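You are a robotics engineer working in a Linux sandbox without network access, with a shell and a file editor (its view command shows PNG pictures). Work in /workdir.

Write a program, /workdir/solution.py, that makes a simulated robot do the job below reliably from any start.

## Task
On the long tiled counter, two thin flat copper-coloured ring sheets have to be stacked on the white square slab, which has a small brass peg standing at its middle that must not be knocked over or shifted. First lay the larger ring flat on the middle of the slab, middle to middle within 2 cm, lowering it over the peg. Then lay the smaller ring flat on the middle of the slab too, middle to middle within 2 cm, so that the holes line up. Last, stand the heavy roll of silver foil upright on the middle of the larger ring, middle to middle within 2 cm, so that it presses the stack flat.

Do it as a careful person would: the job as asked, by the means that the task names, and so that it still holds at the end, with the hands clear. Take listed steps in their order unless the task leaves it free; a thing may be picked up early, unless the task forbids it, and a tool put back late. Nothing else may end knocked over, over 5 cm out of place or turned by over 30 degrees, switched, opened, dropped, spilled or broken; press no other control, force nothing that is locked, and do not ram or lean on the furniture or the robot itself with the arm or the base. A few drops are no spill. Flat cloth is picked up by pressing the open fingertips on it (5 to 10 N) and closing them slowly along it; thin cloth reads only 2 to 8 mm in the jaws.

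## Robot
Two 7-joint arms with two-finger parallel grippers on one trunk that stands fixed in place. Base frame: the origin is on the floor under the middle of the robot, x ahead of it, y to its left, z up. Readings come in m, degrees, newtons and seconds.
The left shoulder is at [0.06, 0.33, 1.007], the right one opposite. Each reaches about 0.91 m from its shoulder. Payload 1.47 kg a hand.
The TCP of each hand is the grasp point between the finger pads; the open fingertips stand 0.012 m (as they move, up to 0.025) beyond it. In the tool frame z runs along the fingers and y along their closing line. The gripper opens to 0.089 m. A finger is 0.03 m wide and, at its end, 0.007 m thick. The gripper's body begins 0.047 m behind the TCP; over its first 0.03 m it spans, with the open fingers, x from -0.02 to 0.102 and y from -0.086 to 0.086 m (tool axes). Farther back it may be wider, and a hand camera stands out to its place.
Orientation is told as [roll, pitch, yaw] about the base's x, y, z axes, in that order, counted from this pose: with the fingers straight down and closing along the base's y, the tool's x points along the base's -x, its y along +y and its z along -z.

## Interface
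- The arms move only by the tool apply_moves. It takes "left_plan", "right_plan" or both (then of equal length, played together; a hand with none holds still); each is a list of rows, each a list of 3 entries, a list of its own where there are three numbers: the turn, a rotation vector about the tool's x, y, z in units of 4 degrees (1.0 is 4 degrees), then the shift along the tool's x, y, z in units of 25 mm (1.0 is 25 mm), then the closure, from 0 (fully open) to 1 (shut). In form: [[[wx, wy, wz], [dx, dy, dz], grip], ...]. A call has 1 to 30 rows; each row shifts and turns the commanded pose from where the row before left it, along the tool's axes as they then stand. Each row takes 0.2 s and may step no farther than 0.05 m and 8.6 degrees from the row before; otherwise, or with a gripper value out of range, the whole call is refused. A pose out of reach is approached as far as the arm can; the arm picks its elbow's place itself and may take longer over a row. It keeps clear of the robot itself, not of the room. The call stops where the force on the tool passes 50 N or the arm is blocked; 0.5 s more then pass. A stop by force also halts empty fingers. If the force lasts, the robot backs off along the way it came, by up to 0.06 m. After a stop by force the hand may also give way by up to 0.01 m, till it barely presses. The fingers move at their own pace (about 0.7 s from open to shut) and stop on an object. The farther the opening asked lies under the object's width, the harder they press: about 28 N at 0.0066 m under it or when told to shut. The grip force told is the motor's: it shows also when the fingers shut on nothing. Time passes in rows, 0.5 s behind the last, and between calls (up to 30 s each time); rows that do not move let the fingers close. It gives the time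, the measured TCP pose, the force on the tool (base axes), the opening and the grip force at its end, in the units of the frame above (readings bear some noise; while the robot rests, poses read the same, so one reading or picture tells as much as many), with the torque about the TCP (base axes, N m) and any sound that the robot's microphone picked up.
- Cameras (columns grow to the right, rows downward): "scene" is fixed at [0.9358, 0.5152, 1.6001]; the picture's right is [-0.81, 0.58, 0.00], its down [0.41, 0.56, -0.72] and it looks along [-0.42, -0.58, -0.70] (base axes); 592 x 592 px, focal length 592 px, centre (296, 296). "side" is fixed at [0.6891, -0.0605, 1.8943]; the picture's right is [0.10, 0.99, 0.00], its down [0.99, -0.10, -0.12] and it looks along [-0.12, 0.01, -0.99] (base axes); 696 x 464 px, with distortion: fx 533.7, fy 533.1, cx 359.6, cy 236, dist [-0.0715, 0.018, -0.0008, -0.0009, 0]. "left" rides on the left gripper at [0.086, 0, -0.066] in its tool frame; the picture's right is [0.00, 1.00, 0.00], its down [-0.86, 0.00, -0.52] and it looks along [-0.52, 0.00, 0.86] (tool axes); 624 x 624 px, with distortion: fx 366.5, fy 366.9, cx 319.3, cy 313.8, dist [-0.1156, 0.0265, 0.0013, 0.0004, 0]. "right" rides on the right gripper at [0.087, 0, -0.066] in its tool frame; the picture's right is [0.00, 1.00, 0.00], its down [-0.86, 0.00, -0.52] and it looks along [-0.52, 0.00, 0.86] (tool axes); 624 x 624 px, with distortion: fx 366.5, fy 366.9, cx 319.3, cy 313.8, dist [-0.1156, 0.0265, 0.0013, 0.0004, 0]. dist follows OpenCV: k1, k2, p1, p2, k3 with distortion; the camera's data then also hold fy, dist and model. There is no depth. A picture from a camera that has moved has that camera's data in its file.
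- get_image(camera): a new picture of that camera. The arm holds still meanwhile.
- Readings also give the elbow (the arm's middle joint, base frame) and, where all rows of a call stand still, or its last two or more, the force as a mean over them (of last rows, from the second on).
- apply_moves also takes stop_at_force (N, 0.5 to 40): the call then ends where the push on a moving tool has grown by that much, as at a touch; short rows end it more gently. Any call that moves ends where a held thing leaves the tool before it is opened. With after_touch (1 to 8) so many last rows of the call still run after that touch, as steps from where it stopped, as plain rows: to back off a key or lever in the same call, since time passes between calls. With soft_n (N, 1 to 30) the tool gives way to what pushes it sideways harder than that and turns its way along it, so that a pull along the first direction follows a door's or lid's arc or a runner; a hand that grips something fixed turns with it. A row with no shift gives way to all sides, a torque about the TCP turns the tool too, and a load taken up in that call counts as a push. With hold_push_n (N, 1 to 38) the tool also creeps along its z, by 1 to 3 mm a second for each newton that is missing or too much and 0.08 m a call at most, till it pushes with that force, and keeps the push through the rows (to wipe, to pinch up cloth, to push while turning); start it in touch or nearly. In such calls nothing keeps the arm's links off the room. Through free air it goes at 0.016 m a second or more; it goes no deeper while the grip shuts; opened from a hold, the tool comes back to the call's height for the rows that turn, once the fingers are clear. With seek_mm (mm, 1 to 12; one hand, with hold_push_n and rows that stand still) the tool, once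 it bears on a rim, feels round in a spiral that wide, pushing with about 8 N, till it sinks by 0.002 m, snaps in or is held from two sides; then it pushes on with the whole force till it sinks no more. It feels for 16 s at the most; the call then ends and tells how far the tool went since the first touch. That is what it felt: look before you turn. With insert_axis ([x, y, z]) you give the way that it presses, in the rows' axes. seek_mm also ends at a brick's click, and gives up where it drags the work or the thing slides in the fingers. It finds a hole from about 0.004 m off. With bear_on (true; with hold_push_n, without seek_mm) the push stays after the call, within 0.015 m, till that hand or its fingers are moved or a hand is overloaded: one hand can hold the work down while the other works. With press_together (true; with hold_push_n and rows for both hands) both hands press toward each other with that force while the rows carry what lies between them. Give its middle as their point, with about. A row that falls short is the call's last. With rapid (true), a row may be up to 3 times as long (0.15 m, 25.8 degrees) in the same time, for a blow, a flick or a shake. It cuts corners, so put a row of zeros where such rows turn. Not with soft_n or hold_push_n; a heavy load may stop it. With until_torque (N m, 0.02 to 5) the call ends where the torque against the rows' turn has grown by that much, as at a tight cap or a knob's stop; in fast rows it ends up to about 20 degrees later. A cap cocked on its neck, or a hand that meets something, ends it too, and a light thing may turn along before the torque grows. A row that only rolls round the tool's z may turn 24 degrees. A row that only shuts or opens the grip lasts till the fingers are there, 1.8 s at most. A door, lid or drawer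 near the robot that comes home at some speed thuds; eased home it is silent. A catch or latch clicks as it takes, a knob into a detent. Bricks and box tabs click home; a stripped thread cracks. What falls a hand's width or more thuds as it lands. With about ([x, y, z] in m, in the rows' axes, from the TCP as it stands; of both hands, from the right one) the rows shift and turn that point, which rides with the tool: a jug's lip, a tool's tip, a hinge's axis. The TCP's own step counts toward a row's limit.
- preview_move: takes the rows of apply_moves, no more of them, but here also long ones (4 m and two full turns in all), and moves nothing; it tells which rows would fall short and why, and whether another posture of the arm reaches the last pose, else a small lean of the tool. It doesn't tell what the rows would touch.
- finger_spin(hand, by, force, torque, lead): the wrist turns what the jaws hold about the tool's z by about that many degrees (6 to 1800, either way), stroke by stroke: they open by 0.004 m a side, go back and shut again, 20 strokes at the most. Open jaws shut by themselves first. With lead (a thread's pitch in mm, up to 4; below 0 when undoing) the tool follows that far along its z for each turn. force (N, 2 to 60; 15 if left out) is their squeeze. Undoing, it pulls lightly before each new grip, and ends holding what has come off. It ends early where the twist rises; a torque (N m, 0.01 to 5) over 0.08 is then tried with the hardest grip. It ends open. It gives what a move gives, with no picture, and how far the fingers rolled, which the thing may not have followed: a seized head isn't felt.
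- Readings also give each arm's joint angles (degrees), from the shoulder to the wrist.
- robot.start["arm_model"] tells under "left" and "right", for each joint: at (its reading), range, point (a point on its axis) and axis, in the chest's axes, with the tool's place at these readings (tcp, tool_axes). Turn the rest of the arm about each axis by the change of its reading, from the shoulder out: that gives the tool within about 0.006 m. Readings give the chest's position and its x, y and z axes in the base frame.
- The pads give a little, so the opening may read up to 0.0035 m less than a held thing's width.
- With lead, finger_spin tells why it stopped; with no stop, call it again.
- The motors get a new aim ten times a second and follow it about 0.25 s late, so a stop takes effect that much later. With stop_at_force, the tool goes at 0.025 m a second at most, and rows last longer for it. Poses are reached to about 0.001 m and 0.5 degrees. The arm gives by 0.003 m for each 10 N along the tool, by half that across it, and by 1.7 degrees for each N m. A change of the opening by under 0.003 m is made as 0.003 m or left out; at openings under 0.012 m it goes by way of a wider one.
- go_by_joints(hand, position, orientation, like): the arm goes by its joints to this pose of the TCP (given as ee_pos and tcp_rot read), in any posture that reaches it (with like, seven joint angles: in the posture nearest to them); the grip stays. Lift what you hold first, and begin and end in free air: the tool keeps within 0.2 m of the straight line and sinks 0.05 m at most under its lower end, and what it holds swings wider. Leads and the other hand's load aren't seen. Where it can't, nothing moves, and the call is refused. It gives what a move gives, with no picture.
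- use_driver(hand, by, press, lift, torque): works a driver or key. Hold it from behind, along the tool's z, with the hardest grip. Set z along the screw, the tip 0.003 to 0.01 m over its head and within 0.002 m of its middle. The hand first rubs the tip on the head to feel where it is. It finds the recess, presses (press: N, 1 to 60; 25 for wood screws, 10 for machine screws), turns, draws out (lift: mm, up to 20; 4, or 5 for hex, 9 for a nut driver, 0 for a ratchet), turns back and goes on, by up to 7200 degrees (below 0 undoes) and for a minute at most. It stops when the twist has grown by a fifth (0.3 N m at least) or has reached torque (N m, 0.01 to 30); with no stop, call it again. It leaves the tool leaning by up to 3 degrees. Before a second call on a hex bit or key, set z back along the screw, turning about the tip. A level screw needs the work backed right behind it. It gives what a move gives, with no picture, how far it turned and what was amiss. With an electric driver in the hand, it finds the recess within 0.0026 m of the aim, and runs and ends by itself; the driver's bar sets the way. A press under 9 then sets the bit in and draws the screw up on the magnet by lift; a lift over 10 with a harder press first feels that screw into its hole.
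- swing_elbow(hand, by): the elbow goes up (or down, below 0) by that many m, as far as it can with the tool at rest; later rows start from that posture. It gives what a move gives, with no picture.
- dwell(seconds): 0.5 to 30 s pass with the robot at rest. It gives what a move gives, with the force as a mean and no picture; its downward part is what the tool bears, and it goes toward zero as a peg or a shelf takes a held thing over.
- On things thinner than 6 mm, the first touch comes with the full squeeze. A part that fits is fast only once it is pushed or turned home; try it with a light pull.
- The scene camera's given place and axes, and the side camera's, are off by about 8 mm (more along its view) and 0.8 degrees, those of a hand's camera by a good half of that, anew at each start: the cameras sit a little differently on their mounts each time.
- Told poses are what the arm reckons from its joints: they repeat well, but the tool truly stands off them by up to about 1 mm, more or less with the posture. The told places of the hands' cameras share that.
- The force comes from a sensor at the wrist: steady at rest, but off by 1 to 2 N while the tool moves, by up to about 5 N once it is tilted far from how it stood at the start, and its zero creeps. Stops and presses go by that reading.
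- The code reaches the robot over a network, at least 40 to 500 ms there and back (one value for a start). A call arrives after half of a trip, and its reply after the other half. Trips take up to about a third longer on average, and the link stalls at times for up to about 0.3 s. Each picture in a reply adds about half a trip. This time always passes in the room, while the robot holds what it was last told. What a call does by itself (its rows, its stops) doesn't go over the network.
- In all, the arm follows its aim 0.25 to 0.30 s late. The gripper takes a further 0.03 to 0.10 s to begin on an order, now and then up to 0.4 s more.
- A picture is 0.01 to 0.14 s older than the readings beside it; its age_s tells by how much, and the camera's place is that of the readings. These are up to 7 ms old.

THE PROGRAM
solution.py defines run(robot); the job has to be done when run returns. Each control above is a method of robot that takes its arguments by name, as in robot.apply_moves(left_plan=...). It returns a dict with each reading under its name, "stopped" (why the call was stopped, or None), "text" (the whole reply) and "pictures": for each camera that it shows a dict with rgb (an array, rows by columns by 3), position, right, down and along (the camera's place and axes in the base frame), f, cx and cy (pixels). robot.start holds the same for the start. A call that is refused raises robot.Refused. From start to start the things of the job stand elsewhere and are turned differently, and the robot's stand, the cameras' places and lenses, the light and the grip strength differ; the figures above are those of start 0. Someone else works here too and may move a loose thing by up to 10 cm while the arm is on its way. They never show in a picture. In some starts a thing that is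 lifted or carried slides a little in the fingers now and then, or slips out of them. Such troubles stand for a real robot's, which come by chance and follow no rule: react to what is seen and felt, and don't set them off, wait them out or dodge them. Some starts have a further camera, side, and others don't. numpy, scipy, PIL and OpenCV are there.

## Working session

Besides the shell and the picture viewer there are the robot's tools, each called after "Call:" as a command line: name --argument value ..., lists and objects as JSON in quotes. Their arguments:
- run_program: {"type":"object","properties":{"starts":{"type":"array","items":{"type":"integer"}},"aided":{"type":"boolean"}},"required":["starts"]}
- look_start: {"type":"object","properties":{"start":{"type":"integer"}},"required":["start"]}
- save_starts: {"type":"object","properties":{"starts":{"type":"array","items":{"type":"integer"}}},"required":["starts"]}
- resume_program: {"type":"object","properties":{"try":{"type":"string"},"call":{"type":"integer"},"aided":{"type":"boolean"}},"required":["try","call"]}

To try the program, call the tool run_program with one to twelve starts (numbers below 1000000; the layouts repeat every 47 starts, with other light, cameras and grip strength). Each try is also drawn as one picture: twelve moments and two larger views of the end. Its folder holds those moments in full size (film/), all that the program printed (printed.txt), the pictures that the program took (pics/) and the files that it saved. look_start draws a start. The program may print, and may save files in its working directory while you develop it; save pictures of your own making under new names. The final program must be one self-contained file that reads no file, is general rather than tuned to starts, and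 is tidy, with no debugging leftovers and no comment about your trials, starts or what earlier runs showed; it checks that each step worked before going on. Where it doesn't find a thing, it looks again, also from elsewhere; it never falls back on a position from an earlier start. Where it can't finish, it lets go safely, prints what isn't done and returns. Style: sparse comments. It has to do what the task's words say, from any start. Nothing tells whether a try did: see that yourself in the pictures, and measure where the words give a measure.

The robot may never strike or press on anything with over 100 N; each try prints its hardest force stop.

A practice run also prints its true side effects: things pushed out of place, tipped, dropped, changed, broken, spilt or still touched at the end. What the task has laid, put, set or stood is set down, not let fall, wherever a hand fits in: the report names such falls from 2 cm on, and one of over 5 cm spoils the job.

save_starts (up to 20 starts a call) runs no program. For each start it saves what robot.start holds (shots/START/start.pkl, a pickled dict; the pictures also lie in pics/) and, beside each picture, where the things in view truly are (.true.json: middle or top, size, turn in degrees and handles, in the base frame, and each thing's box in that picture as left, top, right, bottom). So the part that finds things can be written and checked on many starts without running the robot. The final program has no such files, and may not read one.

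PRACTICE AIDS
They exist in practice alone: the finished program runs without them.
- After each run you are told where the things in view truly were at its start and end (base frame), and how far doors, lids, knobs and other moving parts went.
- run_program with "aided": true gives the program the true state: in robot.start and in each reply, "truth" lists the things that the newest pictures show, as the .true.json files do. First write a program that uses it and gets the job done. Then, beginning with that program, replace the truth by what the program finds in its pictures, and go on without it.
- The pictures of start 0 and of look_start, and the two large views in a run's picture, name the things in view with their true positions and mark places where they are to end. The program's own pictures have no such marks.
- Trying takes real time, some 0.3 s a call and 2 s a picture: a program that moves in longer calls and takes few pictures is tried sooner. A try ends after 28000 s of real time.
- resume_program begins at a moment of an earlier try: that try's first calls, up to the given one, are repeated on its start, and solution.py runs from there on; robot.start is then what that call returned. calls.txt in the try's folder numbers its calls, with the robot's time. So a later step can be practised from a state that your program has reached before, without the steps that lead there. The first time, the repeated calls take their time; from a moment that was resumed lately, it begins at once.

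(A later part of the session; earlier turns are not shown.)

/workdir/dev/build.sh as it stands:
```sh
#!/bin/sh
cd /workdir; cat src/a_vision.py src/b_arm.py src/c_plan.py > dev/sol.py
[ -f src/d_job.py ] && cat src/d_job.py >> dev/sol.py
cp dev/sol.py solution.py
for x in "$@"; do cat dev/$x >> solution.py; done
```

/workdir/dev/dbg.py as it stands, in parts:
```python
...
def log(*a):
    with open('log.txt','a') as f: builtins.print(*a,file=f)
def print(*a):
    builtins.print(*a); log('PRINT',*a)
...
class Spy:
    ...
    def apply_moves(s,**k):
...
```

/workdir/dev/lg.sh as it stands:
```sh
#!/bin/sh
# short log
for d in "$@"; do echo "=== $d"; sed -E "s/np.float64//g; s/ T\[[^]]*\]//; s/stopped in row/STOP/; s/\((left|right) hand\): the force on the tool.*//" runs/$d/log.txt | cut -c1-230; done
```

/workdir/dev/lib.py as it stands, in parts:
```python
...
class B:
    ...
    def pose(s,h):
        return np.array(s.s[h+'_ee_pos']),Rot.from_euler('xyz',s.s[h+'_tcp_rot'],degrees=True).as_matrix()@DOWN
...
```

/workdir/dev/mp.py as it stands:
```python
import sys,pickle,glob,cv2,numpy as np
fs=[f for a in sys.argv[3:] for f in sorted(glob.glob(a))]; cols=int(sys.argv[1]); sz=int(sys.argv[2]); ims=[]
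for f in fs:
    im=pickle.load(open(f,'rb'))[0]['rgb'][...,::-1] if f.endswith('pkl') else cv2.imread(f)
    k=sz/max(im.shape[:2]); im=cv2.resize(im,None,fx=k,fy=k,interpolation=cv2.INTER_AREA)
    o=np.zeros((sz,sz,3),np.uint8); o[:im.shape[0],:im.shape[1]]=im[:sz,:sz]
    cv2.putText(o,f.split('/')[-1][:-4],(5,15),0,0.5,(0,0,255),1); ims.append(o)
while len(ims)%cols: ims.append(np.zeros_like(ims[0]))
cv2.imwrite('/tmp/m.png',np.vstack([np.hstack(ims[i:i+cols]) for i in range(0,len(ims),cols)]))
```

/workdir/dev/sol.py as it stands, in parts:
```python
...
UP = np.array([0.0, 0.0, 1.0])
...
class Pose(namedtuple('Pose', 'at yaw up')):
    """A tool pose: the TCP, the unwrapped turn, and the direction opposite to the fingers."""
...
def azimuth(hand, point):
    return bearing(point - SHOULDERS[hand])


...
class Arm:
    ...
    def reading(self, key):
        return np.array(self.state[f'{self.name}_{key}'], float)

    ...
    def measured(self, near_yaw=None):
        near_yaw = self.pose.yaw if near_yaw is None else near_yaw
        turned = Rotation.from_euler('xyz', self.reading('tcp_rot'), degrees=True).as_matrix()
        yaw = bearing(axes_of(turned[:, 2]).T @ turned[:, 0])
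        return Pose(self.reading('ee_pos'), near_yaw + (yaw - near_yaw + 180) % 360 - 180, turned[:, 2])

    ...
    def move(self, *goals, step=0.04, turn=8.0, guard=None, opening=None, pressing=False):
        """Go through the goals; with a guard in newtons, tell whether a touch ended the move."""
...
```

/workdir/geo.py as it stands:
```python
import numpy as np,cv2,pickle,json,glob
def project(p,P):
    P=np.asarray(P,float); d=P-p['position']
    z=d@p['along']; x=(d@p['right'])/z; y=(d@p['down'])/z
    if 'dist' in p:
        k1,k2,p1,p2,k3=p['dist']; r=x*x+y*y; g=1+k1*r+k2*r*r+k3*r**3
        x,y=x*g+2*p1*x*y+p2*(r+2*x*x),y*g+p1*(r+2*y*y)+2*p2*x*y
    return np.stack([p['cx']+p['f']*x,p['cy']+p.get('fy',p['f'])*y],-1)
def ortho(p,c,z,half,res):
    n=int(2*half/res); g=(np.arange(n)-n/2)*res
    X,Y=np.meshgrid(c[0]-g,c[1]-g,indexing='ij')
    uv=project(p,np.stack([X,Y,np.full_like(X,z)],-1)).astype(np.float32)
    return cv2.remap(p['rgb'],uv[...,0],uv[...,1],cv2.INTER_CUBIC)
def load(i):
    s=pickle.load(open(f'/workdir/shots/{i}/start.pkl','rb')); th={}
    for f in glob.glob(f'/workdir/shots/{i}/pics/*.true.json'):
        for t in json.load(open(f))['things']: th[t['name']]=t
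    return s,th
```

```bash
cd /workdir; sh dev/lg.sh 023_start14 | awk '/STACKED small/{f=1} f' | head -60
```

```text
STACKED small ring [-1.3, 0.0, -15.0]
STEP foil roll ('Grasp', 'right', [631.0, -183.9, 942.9], -76, 0, '') 0.2s
   #90 t203.5 l n15 g p[359.2, 494.8, 1172.3] r[0.1, 0.2, -144.2] F[0.1, -0.3, 0.1] w0.0884 0.0 
   #91 t208.5 r n20 g p[667.9, -196.5, 1037.7] r[-0.4, -0.1, -75.8] F[0.2, 0.1, -0.4] w0.0872 0.0 
   #92 pic 18 right 
measure foil roll ([658.7, -174.9, 955.9], (0.0), 'err [-0.3, 0.1, 1.4]')
STEP foil roll ('Grasp', 'right', [627.7, -182.9, 942.9], -75, 0, '') 0.2s
   #93 t210.8 r n1 g p[664.2, -194.8, 1041.7] r[0.1, -0.1, -75.4] F[0.1, -0.1, -0.2] w0.0572 0.1 
   #94 t214.5 r n14 g8 p[627.9, -183.6, 989.1] r[0.2, -0.1, -75.4] F[0.5, -0.2, -0.3] w0.0572 0.1 
   #95 pic 19 right 
measure foil roll ([658.7, -174.6, 955.9], (0.0), 'err [-0.3, 0.4, 1.4]')
   #96 t216.1 r n1 g p[628.0, -183.7, 989.0] r[0.2, -0.1, -75.4] F[0.4, -0.1, -0.4] w0.0572 0.0 
   #97 t217.1 r n1 g p[627.5, -182.8, 987.7] r[0.2, -0.1, -75.4] F[0.1, -0.1, -0.4] w0.0572 0.0 
   #98 t220.3 r n12 g6 p[628.0, -183.5, 943.1] r[0.1, 0.0, -75.4] F[0.2, -0.2, 0.0] w0.0572 0.1 
   #99 t223.1 r n6 g p[628.5, -183.4, 943.7] r[0.4, 0.0, -75.4] F[1.9, 0.8, 0.7] w0.036 19.3 
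   #100 t224.7 r n1 g p[628.3, -183.4, 943.8] r[0.3, -0.1, -75.3] F[-0.7, -0.6, -0.1] w0.036 27.5 
   #101 t226.4 r n4 g p[627.4, -183.9, 984.9] r[-0.4, 0.0, -75.3] F[-0.2, -0.3, -9.7] w0.036 27.1 
   #102 t230.2 r n7 g5 p[646.9, -119.9, 985.2] r[1.9, 0.7, -72.7] F[0.1, -0.2, -9.6] w0.0356 28.1 
   #103 pic 20 right {'foil ': ([0.676, -0.111, 0.965], 2)}
held [0.3, 30.4, -11.8] [ 0.  0. -1.] err [-0.5, 0.2, 0.5]
   #104 t235.3 r n7 g5 p[666.4, -54.3, 987.8] r[4.4, 1.0, -69.4] F[-0.1, -0.2, -10.0] w0.0356 26.9 
   #105 pic 21 right {'foil ': ([0.697, -0.043, 0.97], 4)}
held [-0.0, 31.2, -12.1] [-0. -0. -1.] err [-2.2, -0.9, -0.3]
   #106 t237.9 r n3 g5 p[672.5, -34.2, 987.7] r[5.2, 0.6, -68.5] F[-0.3, 0.0, -10.0] w0.0356 27.4 
   #107 t238.9 r n1 g p[672.1, -34.4, 981.1] r[5.2, 0.7, -68.5] F[0.0, 0.0, -9.3] w0.0356 27.5 
   #108 pic 22 right {'foil ': ([0.701, -0.022, 0.963], 5)}
held [0.4, 30.4, -11.8] [-0. -0. -1.] err [-1.8, -1.4, 0.1]
peg True [678.7, 50.0, 923.9] err [-0.3, -0.0, 1.4]
   #109 t240.5 r n1 g p[672.8, -33.9, 982.2] r[5.2, 0.7, -68.5] F[0.2, 0.2, -9.5] w0.0356 27.6 
   #110 t241.8 r n6 g p[670.4, -27.4, 982.8] r[5.2, 1.1, -68.5] F[0.3, 0.1, -9.8] w0.0356 27.7 
PRINT foil roll: the right arm did not get there: out of reach
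   #111 t247.0 r n10 g5 p[642.0, -127.5, 986.7] r[0.0, 0.0, -73.0] F[0.1, 0.3, -9.3] w0.0356 27.9 
   #112 t251.5 r n19 g7 p[642.1, -127.5, 943.9] r[0.3, 0.0, -73.0] F[0.2, 0.4, -7.1] w0.0356 27.7 STOP 19 
lower True -0.3 lean 0
   #113 t254.6 r n4 g p[642.0, -127.7, 943.2] r[-0.1, 0.1, -73.0] F[0.2, -0.2, -0.3] w0.0564 0.0 
   #114 t257.0 r n8 g p[641.6, -127.8, 988.2] r[-0.1, 0.1, -72.9] F[-0.1, 0.0, -0.4] w0.0564 0.1 
   #115 t258.3 r n2 g p[641.9, -127.7, 1015.3] r[-0.1, 0.1, -73.0] F[0.4, -0.3, 0.0] w0.0564 0.0 
STEP foil roll ('Grasp', 'right', [641.5, -129.0, 942.9], -71, 0, '') 0.2s
   #116 t259.7 r n2 g p[677.1, -137.2, 1039.8] r[-0.3, 0.2, -71.2] F[0.2, 0.1, -0.1] w0.0888 0.2 
   #117 pic 23 right {'foil ': ([0.671, -0.119, 0.922], 0)}
measure foil roll ([670.9, -118.7, 955.9], (0.0), 'err [-0.1, 0.3, 1.4]')
STEP foil roll ('Grasp', 'right', [640.7, -129.2, 942.9], -71, 0, '') 0.2s
   #118 t261.9 r n1 g p[677.0, -136.9, 1039.8] r[-0.2, 0.1, -70.7] F[0.1, -0.1, -0.2] w0.0568 0.0 
   #119 t265.6 r n14 g8 p[639.7, -129.8, 987.0] r[-0.1, 0.1, -70.7] F[0.3, -0.4, -0.3] w0.0568 0.1 
   #120 pic 24 right 
measure foil roll ([671.0, -118.3, 955.9], (0.0), 'err [0.0, 0.7, 1.4]')
   #121 t267.2 r n1 g p[639.6, -129.4, 987.1] r[-0.2, 0.1, -70.7] F[0.2, 0.1, -0.1] w0.0568 0.1 
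   #122 t268.2 r n1 g p[640.4, -128.6, 986.8] r[-0.2, 0.0, -70.7] F[0.1, 0.1, -0.2] w0.0568 0.0 
   #123 t271.5 r n12 g6 p[639.2, -129.9, 941.7] r[-0.2, 0.0, -70.7] F[0.1, 0.3, -0.2] w0.0568 0.0 
   #124 t275.0 r n6 g p[640.8, -129.4, 942.3] r[0.2, 0.0, -70.8] F[3.5, 0.9, 1.0] w0.0352 16.5 
   #125 t276.6 r n1 g p[640.8, -129.4, 942.3] r[0.3, 0.1, -70.8] F[3.8, 0.9, 1.1] w0.0352 27.4 
   #126 t278.3 r n4 g p[639.6, -129.4, 983.3] r[-0.1, 0.0, -70.8] F[0.4, -0.4, -9.4] w0.0352 27.2 
   #127 t282.8 r n7 g5 p[667.2, -69.9, 984.2] r[2.3, 0.2, -63.3] F[0.3, 0.0, -9.4] w0.0352 27.3 
   #128 pic 25 right {'foil ': ([0.694, -0.056, 0.965], 2)}
held [0.2, 29.7, -12.9] [ 0. -0. -1.] err [-0.8, -0.6, 0.7]
   #129 t285.5 r n5 g5 p[675.4, -51.6, 984.7] r[3.2, 0.0, -61.0] F[0.2, 0.0, -9.7] w0.0352 27.1 
PRINT foil roll: the right arm did not get there: out of reach
   #130 t289.9 r n9 g5 p[641.4, -128.1, 985.4] r[-0.1, 0.4, -70.8] F[0.1, 0.5, -9.7] w0.0352 27.2 
   #131 t294.5 r n19 g7 p[641.1, -128.2, 942.6] r[0.4, 0.1, -70.7] F[0.5, 0.5, -7.3] w0.0352 26.6 STOP 19 
lower True -0.4 lean 0
```

```bash
cd /workdir; sh dev/lg.sh 023_start2 | awk '/STACKED large/{f=1} f' | head -40
```

```text
STACKED large ring [-8.6, 0.8, -18.0]
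STEP small ring ('Drag', 'right', [781.0, -130.0, 917.1], -163, 25, [585.7, -122.1, 917.1]) 0.3s
   #39 t71.4 l n14 g p[360.4, 496.0, 1169.7] r[-0.4, 0.0, 88.8] F[-0.1, -0.6, -1.1] w0.0888 0.0 
   #40 t75.0 r n14 g p[726.1, -119.4, 1012.4] r[0.1, 12.2, -162.2] F[-0.1, 0.8, 0.0] w0.0888 0.0 
   #41 pic 7 right 
measure small ring ([772.1, -109.3, 893.5], (0.0), 'err [-0.9, -1.3, 1.0]')
STEP small ring ('Drag', 'right', [782.8, -131.7, 918.3], -163, 25, [585.7, -122.1, 918.3]) 0.3s
   #42 t77.1 r n1 g p[729.3, -123.3, 1011.4] r[-0.1, 12.3, -163.0] F[-0.2, 0.2, 0.2] w0.042 0.0 
   #43 t81.8 r n20 g8 p[783.4, -131.8, 932.9] r[0.0, 25.0, -163.0] F[-0.9, 0.4, 0.5] w0.042 0.1 
   #44 pic 8 right 
measure small ring ([771.4, -109.0, 892.8], (0.0), 'err [-1.6, -1.0, 0.3]')
   #45 t82.9 r n1 g p[782.4, -131.1, 932.0] r[0.0, 25.0, -163.0] F[-0.5, 0.4, 0.3] w0.042 0.1 
   #46 pic 9 scene 
   #47 t85.6 r n9 g2.5 p[782.9, -131.2, 917.9] r[0.0, 25.0, -163.0] F[-0.1, 0.5, 1.2] w0.042 0.1 STOP 9 
   #48 t86.5 r n1 g p[782.7, -131.2, 918.5] r[0.0, 25.0, -163.0] F[-0.4, 0.4, 0.5] w0.042 0.0 
   #49 t93.2 r n30 g12 p[634.7, -123.5, 919.7] r[0.0, 25.1, -163.0] F[-0.4, 0.2, 0.3] w0.042 0.0 
   #50 t95.9 r n10 g12 p[584.8, -120.9, 919.5] r[0.0, 25.1, -163.0] F[-0.2, 0.1, 0.4] w0.042 0.2 
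   #51 t97.1 r n3 g p[586.8, -120.9, 933.6] r[0.0, 25.1, -163.0] F[-0.5, 0.0, 0.3] w0.042 0.1 
STEP small ring ('Grasp', 'left', [575.0, -99.8, 905.6], -250, 0, '') 0.1s
   #52 t99.1 r n5 g p[592.5, -119.0, 1016.9] r[0.0, 0.2, -162.9] F[-0.3, 0.2, -0.1] w0.042 0.1 
   #53 t102.2 r n12 g p[357.3, -494.0, 1170.8] r[0.0, 0.3, -163.0] F[-0.1, 0.5, -0.3] w0.0885 0.1 
   #54 t106.3 l n16 g p[569.2, -80.8, 1014.8] r[0.0, 0.1, 110.0] F[0.2, 0.2, 0.1] w0.0888 0.0 
   #55 pic 10 left {'small': ([0.583, -0.097, 0.891], 0)}
measure small ring ([582.7, -96.8, 893.0], (0.0), 'err [-0.3, 0.2, 0.5]')
STEP small ring ('Grasp', 'left', [582.7, -96.8, 905.8], -264, 0, '') 0.1s
   #56 t107.9 l n3 g p[576.4, -71.9, 1013.8] r[-2.1, 2.2, 95.4] F[0.4, -0.5, -0.1] w0.0792 0.0 
   #57 t112.6 l n20 g8 p[583.9, -95.8, 919.2] r[0.0, -0.1, 95.6] F[0.1, 0.1, 0.1] w0.0792 0.0 
   #58 pic 11 left 
measure small ring ([582.6, -96.3, 892.7], (0.0), 'err [-0.4, 0.7, 0.2]')
   #59 t113.7 l n1 g p[584.1, -95.7, 918.7] r[-0.1, 0.0, 95.7] F[-0.2, 0.2, -0.6] w0.0792 0.0 
   #60 t114.6 l n1 g p[583.0, -95.3, 919.7] r[-0.1, 0.0, 95.7] F[0.4, 0.2, -0.6] w0.0792 0.0 
   #61 pic 12 scene 
   #62 t117.4 l n9 g3 p[584.3, -95.5, 905.7] r[0.0, 0.0, 95.7] F[0.0, 0.2, 0.6] w0.0792 0.5 STOP 9 
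   #63 t118.3 l n1 g p[584.3, -95.5, 905.6] r[0.0, 0.0, 95.7] F[0.4, 0.0, 1.8] w0.0792 0.4 
   #64 t119.6 l n1 g p[584.3, -95.7, 908.8] r[0.0, 0.1, 95.7] F[-0.6, 1.6, 6.4] w0.0703 21.3 
   #65 t120.8 l n3 g p[584.1, -95.8, 930.4] r[0.0, -0.1, 95.6] F[-0.2, 0.1, -1.4] w0.0703 21.5 
   #66 t127.6 l n30 g5 p[633.5, 19.9, 930.4] r[0.0, 0.1, -151.3] F[0.2, -0.1, -1.1] w0.0703 21.1 
   #67 t128.7 l n2 g5 p[636.6, 26.7, 931.0] r[0.0, 0.1, -143.6] F[-0.2, 0.1, -1.0] w0.0703 21.1 
   #68 t129.8 l n2 g p[636.6, 27.4, 947.7] r[0.0, 0.1, -143.6] F[0.3, 0.4, -1.3] w0.0703 20.6 
   #69 pic 13 left {'small': ([0.638, 0.028, 0.931], 0)}
```

```bash
cd /workdir; sh dev/lg.sh 023_start2 | awk '/#69 pic/{f=1} f' | head -24; grep -n "#110 \|#129 " runs/023_start14/log.txt | cut -c1-400; sed -n '108,112p;128,131p' runs/023_start14/calls.txt | cut -c1-400; ls runs/023_start17/pics | sed -n 20,30p
```

```text
   #69 pic 13 left {'small': ([0.638, 0.028, 0.931], 0)}
held [1.7, -0.5, 15.7] [-0.  0. -1.] err [-0.3, 0.9, -0.5]
peg True [679.4, 61.2, 923.0] err [-0.6, 0.2, 0.5]
   #70 t130.9 l n1 g p[633.9, 26.1, 948.3] r[0.0, 0.1, -143.6] F[0.4, 0.3, -1.1] w0.0703 21.2 
   #71 t132.9 l n5 g p[679.4, 60.3, 947.1] r[0.1, 0.0, -143.5] F[0.5, -0.3, -0.6] w0.0 17.7 STOP 5 (left hand): the held thing left the tool; the commanded pose is now the measured one
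PRINT small ring: it slipped out of the fingers
   #72 t134.2 l n3 g p[679.6, 60.3, 961.1] r[0.1, 0.1, -143.5] F[0.2, 0.2, -0.4] w0.0 18.1 
   #73 t135.5 l n3 g p[673.2, 62.6, 1013.3] r[2.5, 1.5, -143.5] F[0.1, 0.1, -0.5] w0.0 18.1 
STEP small ring None 0.1s
   #74 t137.8 l n8 g p[662.2, 69.5, 1014.3] r[0.0, -0.1, 156.4] F[0.4, 0.0, -0.4] w0.0885 0.1 
   #75 pic 14 left {'small': ([0.678, 0.063, 0.906], 0), 'brass': ([0.675, 0.063, 0.912], 0)}
STACKED small ring [-5.2, 2.7, -15.0]
STEP foil roll ('Grasp', 'right', [660.2, -261.6, 942.0], -84, 0, '') 0.2s
   #76 t141.9 l n14 g p[361.4, 496.0, 1169.5] r[0.0, 0.1, 156.6] F[0.3, 0.4, -0.5] w0.0885 0.1 
   #77 t144.8 r n11 g p[693.5, -278.1, 1042.5] r[0.1, 0.0, -83.6] F[-0.1, 0.5, 0.4] w0.0885 0.1 
   #78 pic 15 right 
measure foil roll ([694.1, -259.5, 955.0], (0.0), 'err [0.1, -1.5, 0.5]')
STEP foil roll ('Grasp', 'right', [662.3, -263.0, 942.0], -84, 0, '') 0.2s
   #79 t146.7 r n1 g p[694.9, -280.3, 1041.5] r[0.1, 0.1, -83.8] F[-0.2, 0.2, -0.3] w0.0563 0.0 
   #80 t150.1 r n14 g8 p[661.4, -264.0, 989.0] r[0.2, 0.1, -83.8] F[0.0, -0.3, 0.0] w0.0563 0.0 
   #81 pic 16 right {'foil ': ([0.642, -0.331, 0.922], 0)}
measure foil roll None
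measure foil roll ([641.2, -332.6, 955.0], (0.0), 'err [-0.8, -1.6, 0.5]')
PRINT foil roll: it has been moved
151:   #110 t241.8 r n6 g p[670.4, -27.4, 982.8] r[5.2, 1.1, -68.5] F[0.3, 0.1, -9.8] T[-0.1, 0.28, 0.01] w0.0356 27.7 
177:   #129 t285.5 r n5 g5 p[675.4, -51.6, 984.7] r[3.2, 0.0, -61.0] F[0.2, 0.0, -9.7] T[-0.13, 0.28, 0.03] w0.0352 27.1 
108 239.2 s get_image
109 240.5 s apply_moves
110 241.8 s apply_moves
111 247.0 s apply_moves
112 251.5 s apply_moves
128 283.1 s get_image
129 285.5 s apply_moves
130 289.9 s apply_moves
131 294.5 s apply_moves
036_right.png
040_right.json
040_right.png
052_right.json
052_right.png
056_right.json
056_right.png
072_right.json
072_right.png
076_right.json
076_right.png
```

```bash
cd /workdir; python3 - <<'E'
import pickle,cv2,numpy as np
for f in ['023_start17/p023_right','023_start17/p024_right','023_start17/p025_right','023_start17/p026_right','023_start2/p013_left','023_start2/p014_left']:
    im=np.ascontiguousarray(pickle.load(open('/workdir/runs/'+f+'.pkl','rb'))[0]['rgb'][...,::-1])
    cv2.imwrite('/tmp/q_'+f.replace('/','_')+'.png',im)
E
python3 dev/mp.py 3 620 '/tmp/q_023*.png'
```

```text
(no output)
```

View /tmp/m.png

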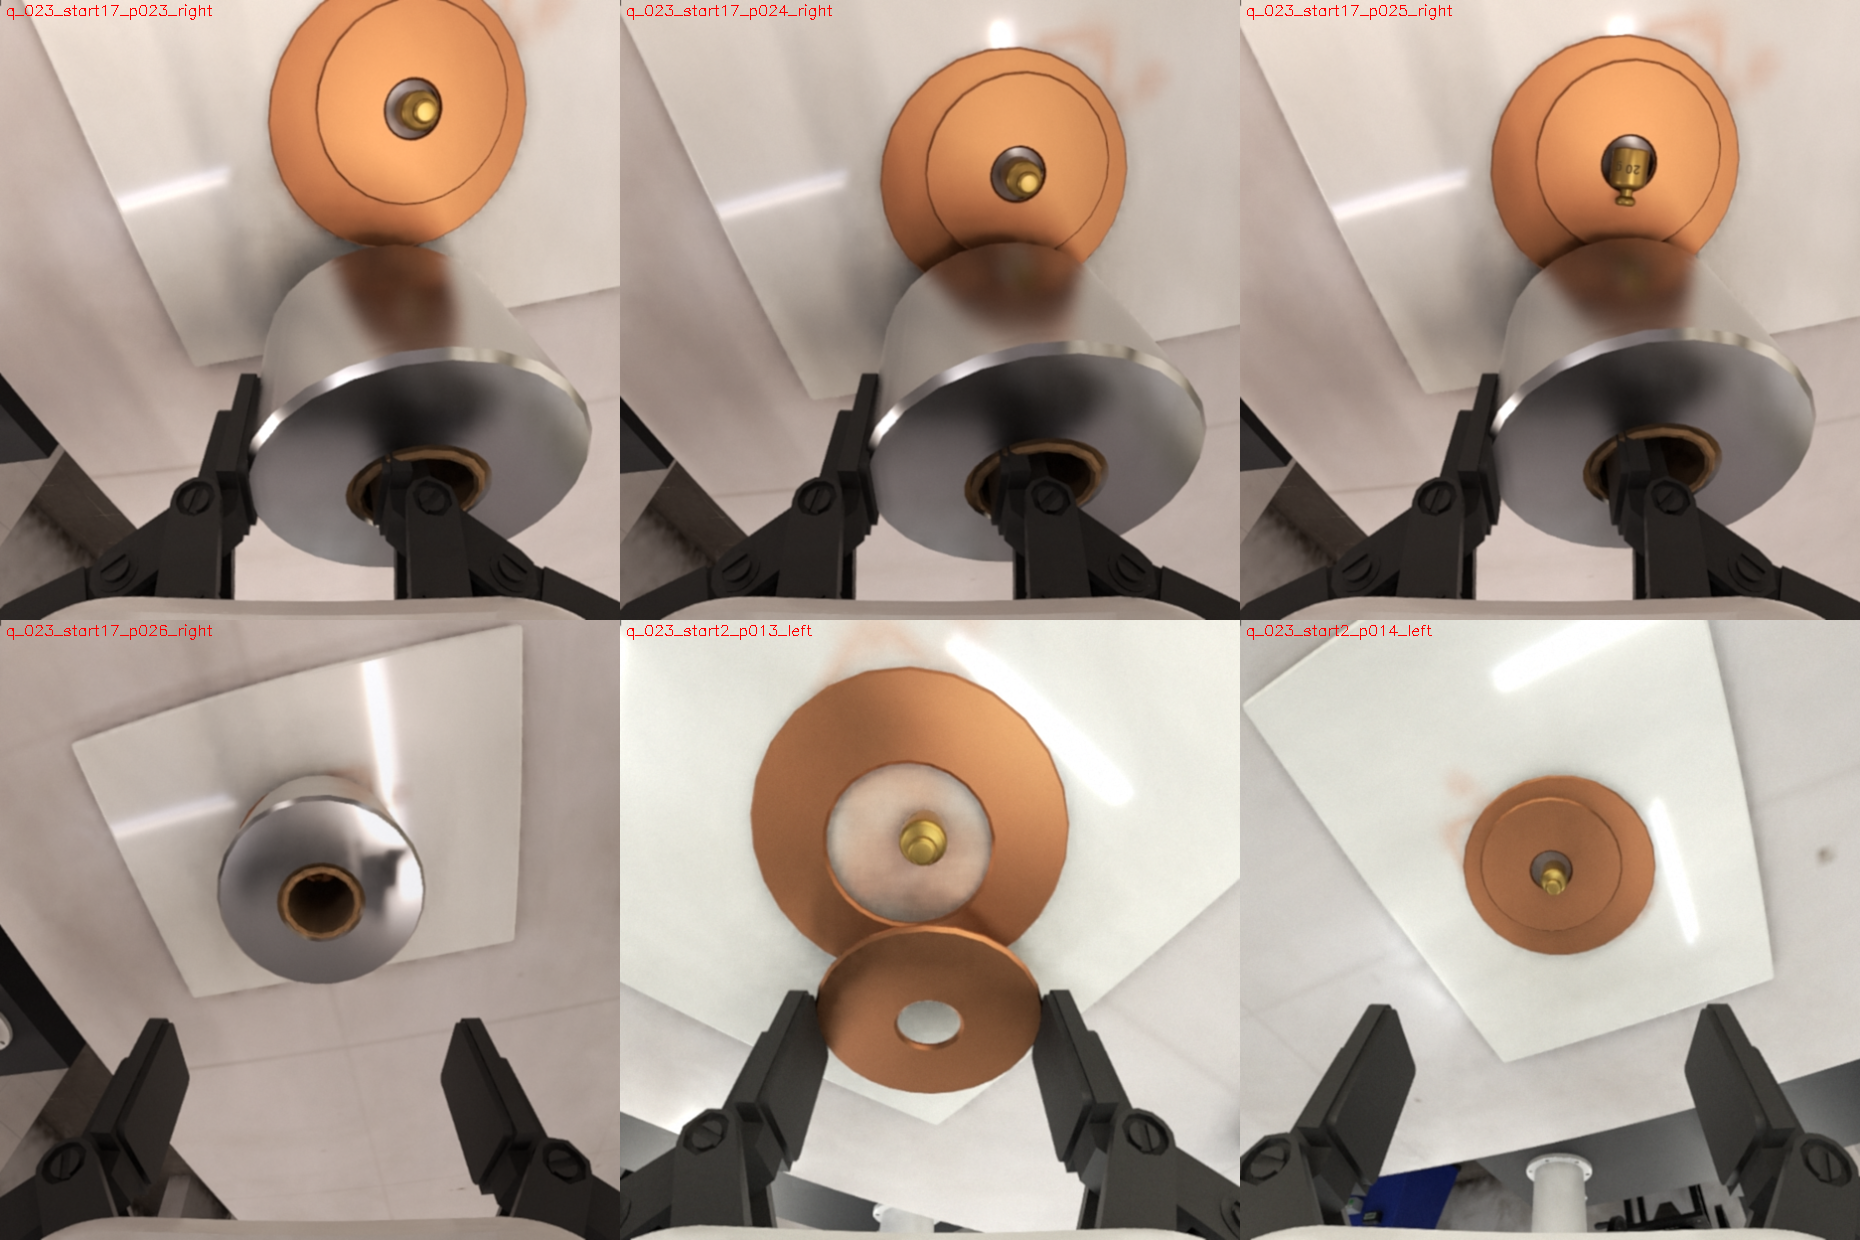

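```bash
cd /workdir; cat > solution.py <<'E'
import numpy as np
from scipy.spatial.transform import Rotation
def run(robot):
    s=robot.start
    print({k:v for k,v in s.items() if 'joint' in k or 'elbow' in k or 'ee_pos' in k})
    R=Rotation.from_euler('xyz',s['right_tcp_rot'],degrees=True).as_matrix()@np.diag([-1.,1,-1])
    d=R.T@(np.array([0.650,0.038,0.985])-np.array(s['right_ee_pos']))/6/0.025
    rows=[[[0,0,0],d.tolist(),1.0]]*6
    print(robot.preview_move(right_plan=rows)['text'])
    o=robot.apply_moves(right_plan=rows); print(o['text'])
    print(s.get('arm_model'))
E
python3 - <<'E'
import sys; sys.path[:0]=['/workdir/dev','/workdir']
import geo
m=geo.load(14)[0]['arm_model']['right']
for k,v in m.items(): print(k,v)
E
```

```text
at [61.42, -27.59, -22.44, 110.25, -10.25, 95.43, -139.65]
range [[-175.0, 175.0], [-116.0, 118.0], [-175.0, 175.0], [-3.0, 181.0], [-175.0, 175.0], [-95.0, 178.0], [-175.0, 175.0]]
point [[0.06, -0.33, 0.0], [0.06, -0.33, 0.0], [-0.0049, -0.4492, 0.2597], [0.0332, -0.421, 0.2822], [0.2965, -0.2155, 0.3906], [0.2965, -0.2155, 0.3906], [0.3545, -0.1663, 0.2936]]
axis [[0.0, 0.0, 1.0], [-0.8781, 0.4784, 0.0], [-0.2216, -0.4067, 0.8863], [-0.6498, 0.7392, 0.1768], [0.7588, 0.6444, 0.0948], [-0.6473, 0.7623, -0.0004], [0.0004, -0.0001, -1.0]]
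slides [False, False, False, False, False, False, False]
tcp [0.3546, -0.1663, 0.1438]
tool_axes [[-1.0, 0.0003, -0.0004], [0.0003, 1.0, -0.0001], [0.0004, -0.0001, -1.0]]
```

Call:
resume_program --try "023_start14" --call 109 --aided true

```text
start 14: the program ran to its end; ended at 242 s after 2 calls; force stops 0; side effects: foil roll s2 is still touched; picture: runs/024_start14/film.png
truly, at the start (base frame, m): large bath ring middle [0.698, 0.248, 0.891], turned -119.0 degrees; ointment slab middle [0.679, 0.05, 0.896], turned -90.0 degrees; small bath ring middle [0.793, -0.238, 0.891], turned 9.0 degrees; foil roll middle [0.659, -0.175, 0.922], turned 88.0 degrees; brass weight middle [0.679, 0.05, 0.912], turned 180.0 degrees
truly, at the end (base frame, m): large bath ring middle [0.672, 0.053, 0.903], turned -151.0 degrees; ointment slab middle [0.679, 0.05, 0.896], turned -90.0 degrees; small bath ring middle [0.678, 0.05, 0.906], turned 177.0 degrees; foil roll middle [0.7, -0.017, 0.964], turned 95.0 degrees; brass weight middle [0.679, 0.05, 0.912], turned 180.0 degrees; wooden block middle [0.964, 0.05, 0.912], turned 172.0 degrees
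 0.0 degrees; another posture of the arm reaches the last pose)
time: 241.9
left_ee_pos: [0.3596, 0.4942, 1.1719]
left_tcp_rot: [-0.1, 0.2, -144.1]
left_ft_force: [0.1, -0.1, 0.3]
left_ft_torque: [0.02, 0.02, 0.01]
left_gripper_width: 0.0884
left_gripper_force: 0.0
left_joint angles: [-91.0, -34.3, 39.0, 104.2, 21.3, 102.6, -16.4]
left_elbow: [0.095, 0.1991, 1.2719]
right_ee_pos: [0.6718, -0.0299, 0.9827]
right_tcp_rot: [5.2, 0.7, -68.6]
right_ft_force: [0.2, -0.3, -9.6]
right_ft_torque: [-0.11, 0.28, 0.0]
right_gripper_width: 0.0356
right_gripper_force: 27.7
right_joint angles: [175.2, -66.2, -92.7, 52.5, -71.1, 97.2, -62.4]
right_elbow: [0.3329, -0.3001, 1.1228]
right hand out of reach, approached as far as the arm can: row 1 (row 1: joint 1 at its end (1 is at the shoulder); short by 0.007 m and 0.0 degrees)
right joints allow a turn about the tool's z of: [230.0, -110.0]
chest position: [0.0001, 0.0, 1.007]
chest axes: [[1.0, 0.0, -0.0002], [0.0, 1.0, 0.0001], [0.0002, -0.0001, 1.0]]
{'left': {'at': [-41.36, -12.54, 0.61, 98.91, 0.16, 93.67, 139.26], 'range': [[-175.0, 175.0], [-116.0, 118.0], [-175.0, 175.0], [-3.0, 181.0], [-175.0, 175.0], [-95.0, 178.0], [-175.0, 175.0]], 'point': [[0.06, 0.33, 0.0], [0.06, 0.33, 0.0], [0.0122, 0.288, 0.286], [0.0511, 0.3214, 0.2974], [0.3064, 0.5412, 0.3964], [0.3064, 0.5412, 0.3964], [0.364, 0.5907, 0.2994]], 'axis': [[0.0, 0.0, -1.0], [-0.6608, 0.7506, 0.0], [0.163, 0.1435, -0.9761], [-0.6529, 0.7575, 0.0023], [-0.756, -0.6515, -0.0633], [-0.6527, 0.7576, -0.0005], [0.0002, 0.0008, 1.0]], 'slides': [False, False, False, False, False, False, False], 'tcp': [0.3639, 0.5906, 0.1496], 'tool_axes': [[-1.0, -0.0001, 0.0002], [-0.0001, 1.0, -0.0008], [-0.0002, -0.0008, -1.0]]}, 'right': {'at': [61.42, -27.59, -22.44, 110.25, -10.25, 95.43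, -139.65], 'range': [[-175.0, 175.0], [-116.0, 118.0], [-175.0, 175.0], [-3.0, 181.0], [-175.0, 175.0], [-95.0, 178.0], [-175.0, 175.0]], 'point': [[0.06, -0.33, 0.0], [0.06, -0.33, 0.0], [-0.0049, -0.4492, 0.2597], [0.0332, -0.421, 0.2822], [0.2965, -0.2155, 0.3906], [0.2965, -0.2155, 0.3906], [0.3545, -0.1663, 0.2936]], 'axis': [[0.0, 0.0, 1.0], [-0.8781, 0.4784, 0.0], [-0.2216, -0.4067, 0.8863], [-0.6498, 0.7392, 0.1768], [0.7588, 0.6444, 0.0948], [-0.6473, 0.7623, -0.0004], [0.0004, -0.0001, -1.0]], 'slides': [False, False, False, False, False, False, False], 'tcp': [0.3546, -0.1663, 0.1438], 'tool_axes': [[-1.0, 0.0003, -0.0004], [0.0003, 1.0, -0.0001], [0.0004, -0.0001, -1.0]]}}
```

```bash
cd /workdir; cat > dev/e1.py <<'E'


def run(robot):
    out=open('log.txt','w')
    for hand,sg in (('right',-1),('left',1)):
        arm=Arm(robot,hand)
        other='left' if hand=='right' else 'right'
        def show(tag): print(tag,hand,np.round(arm.pose.at,2),'az',round(azimuth(hand,arm.pose.at)),arm.reading('joint angles').round().tolist(),arm.reading('elbow').round(2),'t',arm.state['time'],file=out,flush=True)
        def go(x,y,z,spin=180,tag='go'):
            at=np.array([x,y*sg,z])
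            try: arm.move(Pose(at,azimuth(hand,at)-spin,UP))
            except Trouble as t: print('TROUBLE',t,file=out)
            show(tag)
        def reset():
            s1=np.sign(robot.start['arm_model'][hand]['axis'][0][2]); j=arm.reading('joint angles')
            like=[s1*azimuth(hand,arm.pose.at),0,0,j[3],0,j[5],j[6]]
            try:
                arm.state=robot.go_by_joints(hand=hand,position=arm.reading('ee_pos').tolist(),orientation=arm.reading('tcp_rot').tolist(),like=[float(v) for v in like])
                arm.pose=arm.measured(); print(arm.state['text'][:100].replace('\n',' '),file=out)
            except robot.Refused as r: print('REFUSED',r,file=out)
            show('reset')
        show('start')
        if hand=='right':
            o=Arm(robot,other); at=np.array([0.36,0.495,1.17]); o.move(Pose(at,azimuth(other,at)-180,UP))
        else: arm=o; show('parked')
        go(0.36,0.495,1.17,tag='park')
        go(0.66,0.19,1.04,100); go(0.36,0.495,1.17,tag='park')
        reset()
        go(0.66,0.19,1.04,100); go(0.65,0.0,1.02,100); go(0.42,0.3,1.02,260); go(0.65,0.0,1.02,260); go(0.45,0.5,1.02,100); go(0.65,0.0,1.02,100)
        go(0.36,0.495,1.17,tag='park'); go(0.66,0.19,1.04,100); go(0.36,0.495,1.17,tag='park'); go(0.45,0.1,1.02,260); go(0.7,0.5,1.02,260)
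        go(0.36,0.495,1.17,tag='park'); reset()
E
sh dev/build.sh e1.py
```

```text
(no output)
```

Call:
run_program --starts '[14]' --aided true

```text
start 14: the program ran to its end; ended at 130 s after 35 calls; force stops 0; side effects: none; picture: runs/025_start14/film.png
truly, at the start (base frame, m): large bath ring middle [0.698, 0.248, 0.891], turned -119.0 degrees; ointment slab middle [0.679, 0.05, 0.896], turned -90.0 degrees; small bath ring middle [0.793, -0.238, 0.891], turned 9.0 degrees; foil roll middle [0.659, -0.175, 0.922], turned 88.0 degrees; brass weight middle [0.679, 0.05, 0.912], turned 180.0 degrees
truly, at the end (base frame, m): large bath ring middle [0.698, 0.248, 0.891], turned -119.0 degrees; ointment slab middle [0.679, 0.05, 0.896], turned -90.0 degrees; small bath ring middle [0.793, -0.238, 0.891], turned 9.0 degrees; foil roll middle [0.659, -0.175, 0.922], turned 88.0 degrees; brass weight middle [0.679, 0.05, 0.912], turned 180.0 degrees
```

```bash
cd /workdir; cat runs/025_start14/log.txt | cut -c1-200
```

```text
start right [ 0.35 -0.17  1.15] az 29 [61.0, -28.0, -22.0, 110.0, -10.0, 95.0, -140.0] [ 0.03 -0.42  1.29] t 0.0
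park right [ 0.36 -0.5   1.17] az -29 [-1.0, -25.0, -19.0, 106.0, -8.0, 98.0, 9.0] [-0.02 -0.34  1.29] t 10.8
go right [ 0.66 -0.19  1.04] az 13 [16.0, 30.0, -5.0, 64.0, 3.0, 86.0, -81.0] [ 0.25 -0.28  1.23] t 14.9
park right [ 0.36 -0.5   1.17] az -29 [0.0, -25.0, -20.0, 105.0, -9.0, 98.0, 10.0] [-0.02 -0.35  1.29] t 18.9
time: 20.5 left_ee_pos: [0.3598, 0.4952, 1.1697] left_tcp_rot: [-0.1, -0.2, -151.2] left_ft_force: [
reset right [ 0.36 -0.49  1.17] az -29 [-28.0, -23.0, -0.0, 106.0, -0.0, 97.0, 0.0] [ 0.  -0.3  1.3] t 20.5
go right [ 0.66 -0.19  1.04] az 13 [1.0, 32.0, 20.0, 63.0, -10.0, 87.0, -75.0] [ 0.26 -0.31  1.23] t 24.6
TROUBLE the right arm did not get there: out of reach
go right [ 0.65 -0.02  1.02] az 28 [23.0, 54.0, 20.0, 27.0, -16.0, 100.0, -76.0] [ 0.3  -0.21  1.14] t 26.4
go right [ 0.42 -0.3   1.02] az 5 [3.0, -23.0, 1.0, 130.0, 1.0, 72.0, 79.0] [-0.   -0.33  1.3 ] t 31.9
go right [ 0.65 -0.01  1.02] az 29 [27.0, 58.0, 11.0, 19.0, -9.0, 103.0, 82.0] [ 0.3  -0.2   1.12] t 35.7
go right [ 0.45 -0.5   1.02] az -24 [-14.0, -10.0, -9.0, 119.0, -1.0, 71.0, -78.0] [ 0.06 -0.34  1.3 ] t 40.6
go right [ 0.65 -0.    1.02] az 29 [27.0, 58.0, 12.0, 21.0, -10.0, 102.0, -78.0] [ 0.3  -0.2   1.12] t 44.4
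park right [ 0.36 -0.5   1.17] az -29 [-8.0, -24.0, -15.0, 105.0, -6.0, 98.0, 6.0] [-0.01 -0.33  1.3 ] t 49.2
go right [ 0.66 -0.19  1.04] az 13 [12.0, 30.0, 2.0, 64.0, -1.0, 86.0, -80.0] [ 0.25 -0.29  1.23] t 54.3
park right [ 0.36 -0.5   1.17] az -29 [-7.0, -24.0, -16.0, 105.0, -6.0, 98.0, 6.0] [-0.01 -0.34  1.3 ] t 58.4
go right [ 0.45 -0.1   1.02] az 31 [4.0, -5.0, 26.0, 113.0, 2.0, 72.0, 78.0] [ 0.08 -0.31  1.3 ] t 61.4
go right [ 0.7  -0.5   1.02] az -15 [-16.0, 47.0, 2.0, 40.0, -2.0, 94.0, 80.0] [ 0.3  -0.4   1.17] t 64.7
park right [ 0.36 -0.5   1.17] az -29 [-27.0, -23.0, -1.0, 106.0, -0.0, 97.0, 0.0] [ 0.  -0.3  1.3] t 67.6
time: 68.7 left_ee_pos: [0.3598, 0.4951, 1.1698] left_tcp_rot: [-0.1, -0.3, -151.2] left_ft_force: [
reset right [ 0.36 -0.49  1.17] az -29 [-27.0, -23.0, -1.0, 106.0, -0.0, 97.0, 1.0] [ 0.  -0.3  1.3] t 68.7
start left [0.36 0.59 1.16] az 41 [-41.0, -12.0, 1.0, 99.0, 0.0, 94.0, 139.0] [0.05 0.32 1.3 ] t 0.0
parked left [0.36 0.5  1.17] az 29 [-16.0, -23.0, -9.0, 105.0, -4.0, 97.0, 4.0] [-0.    0.32  1.3 ] t 4.6
park left [0.36 0.5  1.17] az 29 [-16.0, -23.0, -9.0, 105.0, -4.0, 98.0, 4.0] [-0.    0.32  1.3 ] t 69.7
go left [0.66 0.19 1.04] az -13 [5.0, 31.0, 13.0, 63.0, -7.0, 87.0, 83.0] [0.25 0.3  1.23] t 73.0
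park left [0.36 0.5  1.17] az 29 [-16.0, -23.0, -9.0, 106.0, -3.0, 97.0, 3.0] [-0.01  0.32  1.3 ] t 76.2
time: 77.5 left_ee_pos: [0.3599, 0.4953, 1.1696] left_tcp_rot: [0.3, 0.0, -151.3] left_ft_force: [0.
reset left [0.36 0.5  1.17] az 29 [-27.0, -23.0, -2.0, 106.0, -0.0, 97.0, 0.0] [0.  0.3 1.3] t 77.5
go left [0.66 0.19 1.04] az -13 [-1.0, 32.0, 22.0, 63.0, -11.0, 87.0, 86.0] [0.26 0.31 1.23] t 80.7
go left [0.65 0.01 1.02] az -29 [25.0, 60.0, 22.0, 18.0, -19.0, 104.0, 83.0] [0.3  0.19 1.11] t 82.9
go left [0.42 0.3  1.02] az -5 [-25.0, -26.0, 25.0, 130.0, 11.0, 73.0, -90.0] [-0.01  0.27  1.29] t 87.6
go left [0.65 0.   1.02] az -29 [24.0, 59.0, 33.0, 19.0, -29.0, 104.0, -75.0] [0.3  0.19 1.12] t 91.6
go left [0.45 0.5  1.02] az 24 [-33.0, -10.0, 9.0, 119.0, 2.0, 71.0, 78.0] [0.06 0.32 1.31] t 98.7
go left [0.65 0.01 1.02] az -29 [23.0, 56.0, 27.0, 24.0, -23.0, 101.0, 85.0] [0.3  0.2  1.13] t 103.3
park left [0.36 0.5  1.17] az 29 [-29.0, -22.0, 0.0, 106.0, 0.0, 97.0, 0.0] [0.  0.3 1.3] t 108.2
go left [0.66 0.19 1.04] az -13 [-2.0, 32.0, 24.0, 63.0, -12.0, 87.0, 86.0] [0.26 0.31 1.23] t 112.2
park left [0.36 0.5  1.17] az 29 [-31.0, -22.0, 1.0, 105.0, 1.0, 97.0, -1.0] [0.01 0.3  1.3 ] t 116.3
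go left [0.45 0.1  1.02] az -31 [10.0, -5.0, 20.0, 114.0, 2.0, 71.0, -82.0] [0.08 0.31 1.3 ] t 120.7
go left [0.7  0.5  1.02] az 15 [-14.0, 46.0, -2.0, 41.0, 1.0, 93.0, -81.0] [0.3  0.39 1.17] t 124.0
park left [0.36 0.5  1.17] az 29 [-20.0, -23.0, -7.0, 105.0, -2.0, 97.0, 2.0] [-0.    0.31  1.3 ] t 127.4
time: 129.4 left_ee_pos: [0.3612, 0.4956, 1.17] left_tcp_rot: [0.2, -0.2, -151.5] left_ft_force: [0.
reset left [0.36 0.5  1.17] az 29 [-26.0, -22.0, -2.0, 105.0, -1.0, 97.0, 0.0] [0.  0.3 1.3] t 129.4
```

```bash
cd /workdir; for d in runs/01[89]* runs/02[0-3]*; do [ -f $d/log.txt ] && python3 - $d <<'E'
import sys,re
d=sys.argv[1]; out=[]; on=False
for l in open(d+'/log.txt'):
    if l.startswith('STEP'):
        on='foil' in l
        if on and out and out[-1]!='|': out.append('|')
    if on and l.startswith('held'):
        out.append(re.findall(r'-?\d+\.\d',l)[2])
    if on and l.startswith('peg'): out.append('P')
    if on and l.startswith('PRINT') and 'Both' not in l: out.append(l.split(': ')[-1][:12].strip())
    if on and l.startswith('lower'): out.append('L'+l.split()[2])
s=' '.join(out)
v=[float(x) for x in out if re.match(r'-?\d',x)]
if v and (max(v)-min(v)>2.5 or 'slip' in s): print(d[5:],s[:250])
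E
done
```

```text
018_start10 14.1 P cannot see t L3.3 | -12.5 P cannot see t L1.1 | -13.1 P cannot see t L1.6 | it slipped o | -15.6 P cannot see t L2.8 | 11.4 P cannot see t L3.9 | -13.5 P cannot see t L2.2 | -15.3 P cannot see t L3.2 foil roll
020_start0 -10.4 L-1.0 | -13.7 -13.7 -13.6 -13.3 P L-2.9 | the finger m | the finger m | the finger m | the finger m | the finger m | the finger m | the finger m | the finger m | the finger m | the finger m | the finger m | the finger m | the finger m | the fin
020_start10 -10.7 -10.7 -10.4 -11.0 P L-1.0 | the finger m | the finger m | the finger m | the finger m | the finger m | the finger m | the finger m | -13.4 -8.1 it touched s -8.2 L5.2 | the finger m | the finger m | -10.0 it touched s L5.2 | the finger m | the 
020_start25 cannot see h L35.7 L32.1 | -9.6 -10.4 -8.1 it touched s -8.5 -8.1 -1.9 L-0.5 | -13.3 -13.3 -13.0 -13.1 -12.7 P L0.5 | -14.9 P L0.4 | -15.1 P L0.9 | -14.4 P L2.7 | 13.0 it touched s 11.3 L19.2 | it has been | 16.0 it touched s L6.5 L18.5 | -14.6 -14.0
021_start10 it slipped o | -11.3 -11.7 -10.9 -11.1 P L-0.2
021_start28 -13.7 L1.3 | -9.1 -8.6 -9.6 -9.3 P L-5.3 |
023_start14 -11.8 -12.1 -11.8 P out of reach L-0.3 | -12.9 out of reach L-0.4 | -14.5 out of reach L0.3 | -12.1 out of reach L0.9 | -14.5 -14.0 out of reach L0.3 | -12.7 -12.4 -12.7 out of reach L-0.3 | -10.7 -10.7 out of reach L-1.6 | out of reach | -12.5 out o
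023_start17 -12.1 -12.3 -12.3 -12.2 -10.5 P L6.3 it did not g -5.8 P L1.3
023_start2 it has been | -11.6 -11.0 -4.7 -5.1 -4.9 P L-1.6
023_start5 7.4 it has sagge L0.3 | L0.2 | -14.2 -14.2 -15.1 -14.8 P L1.0
```

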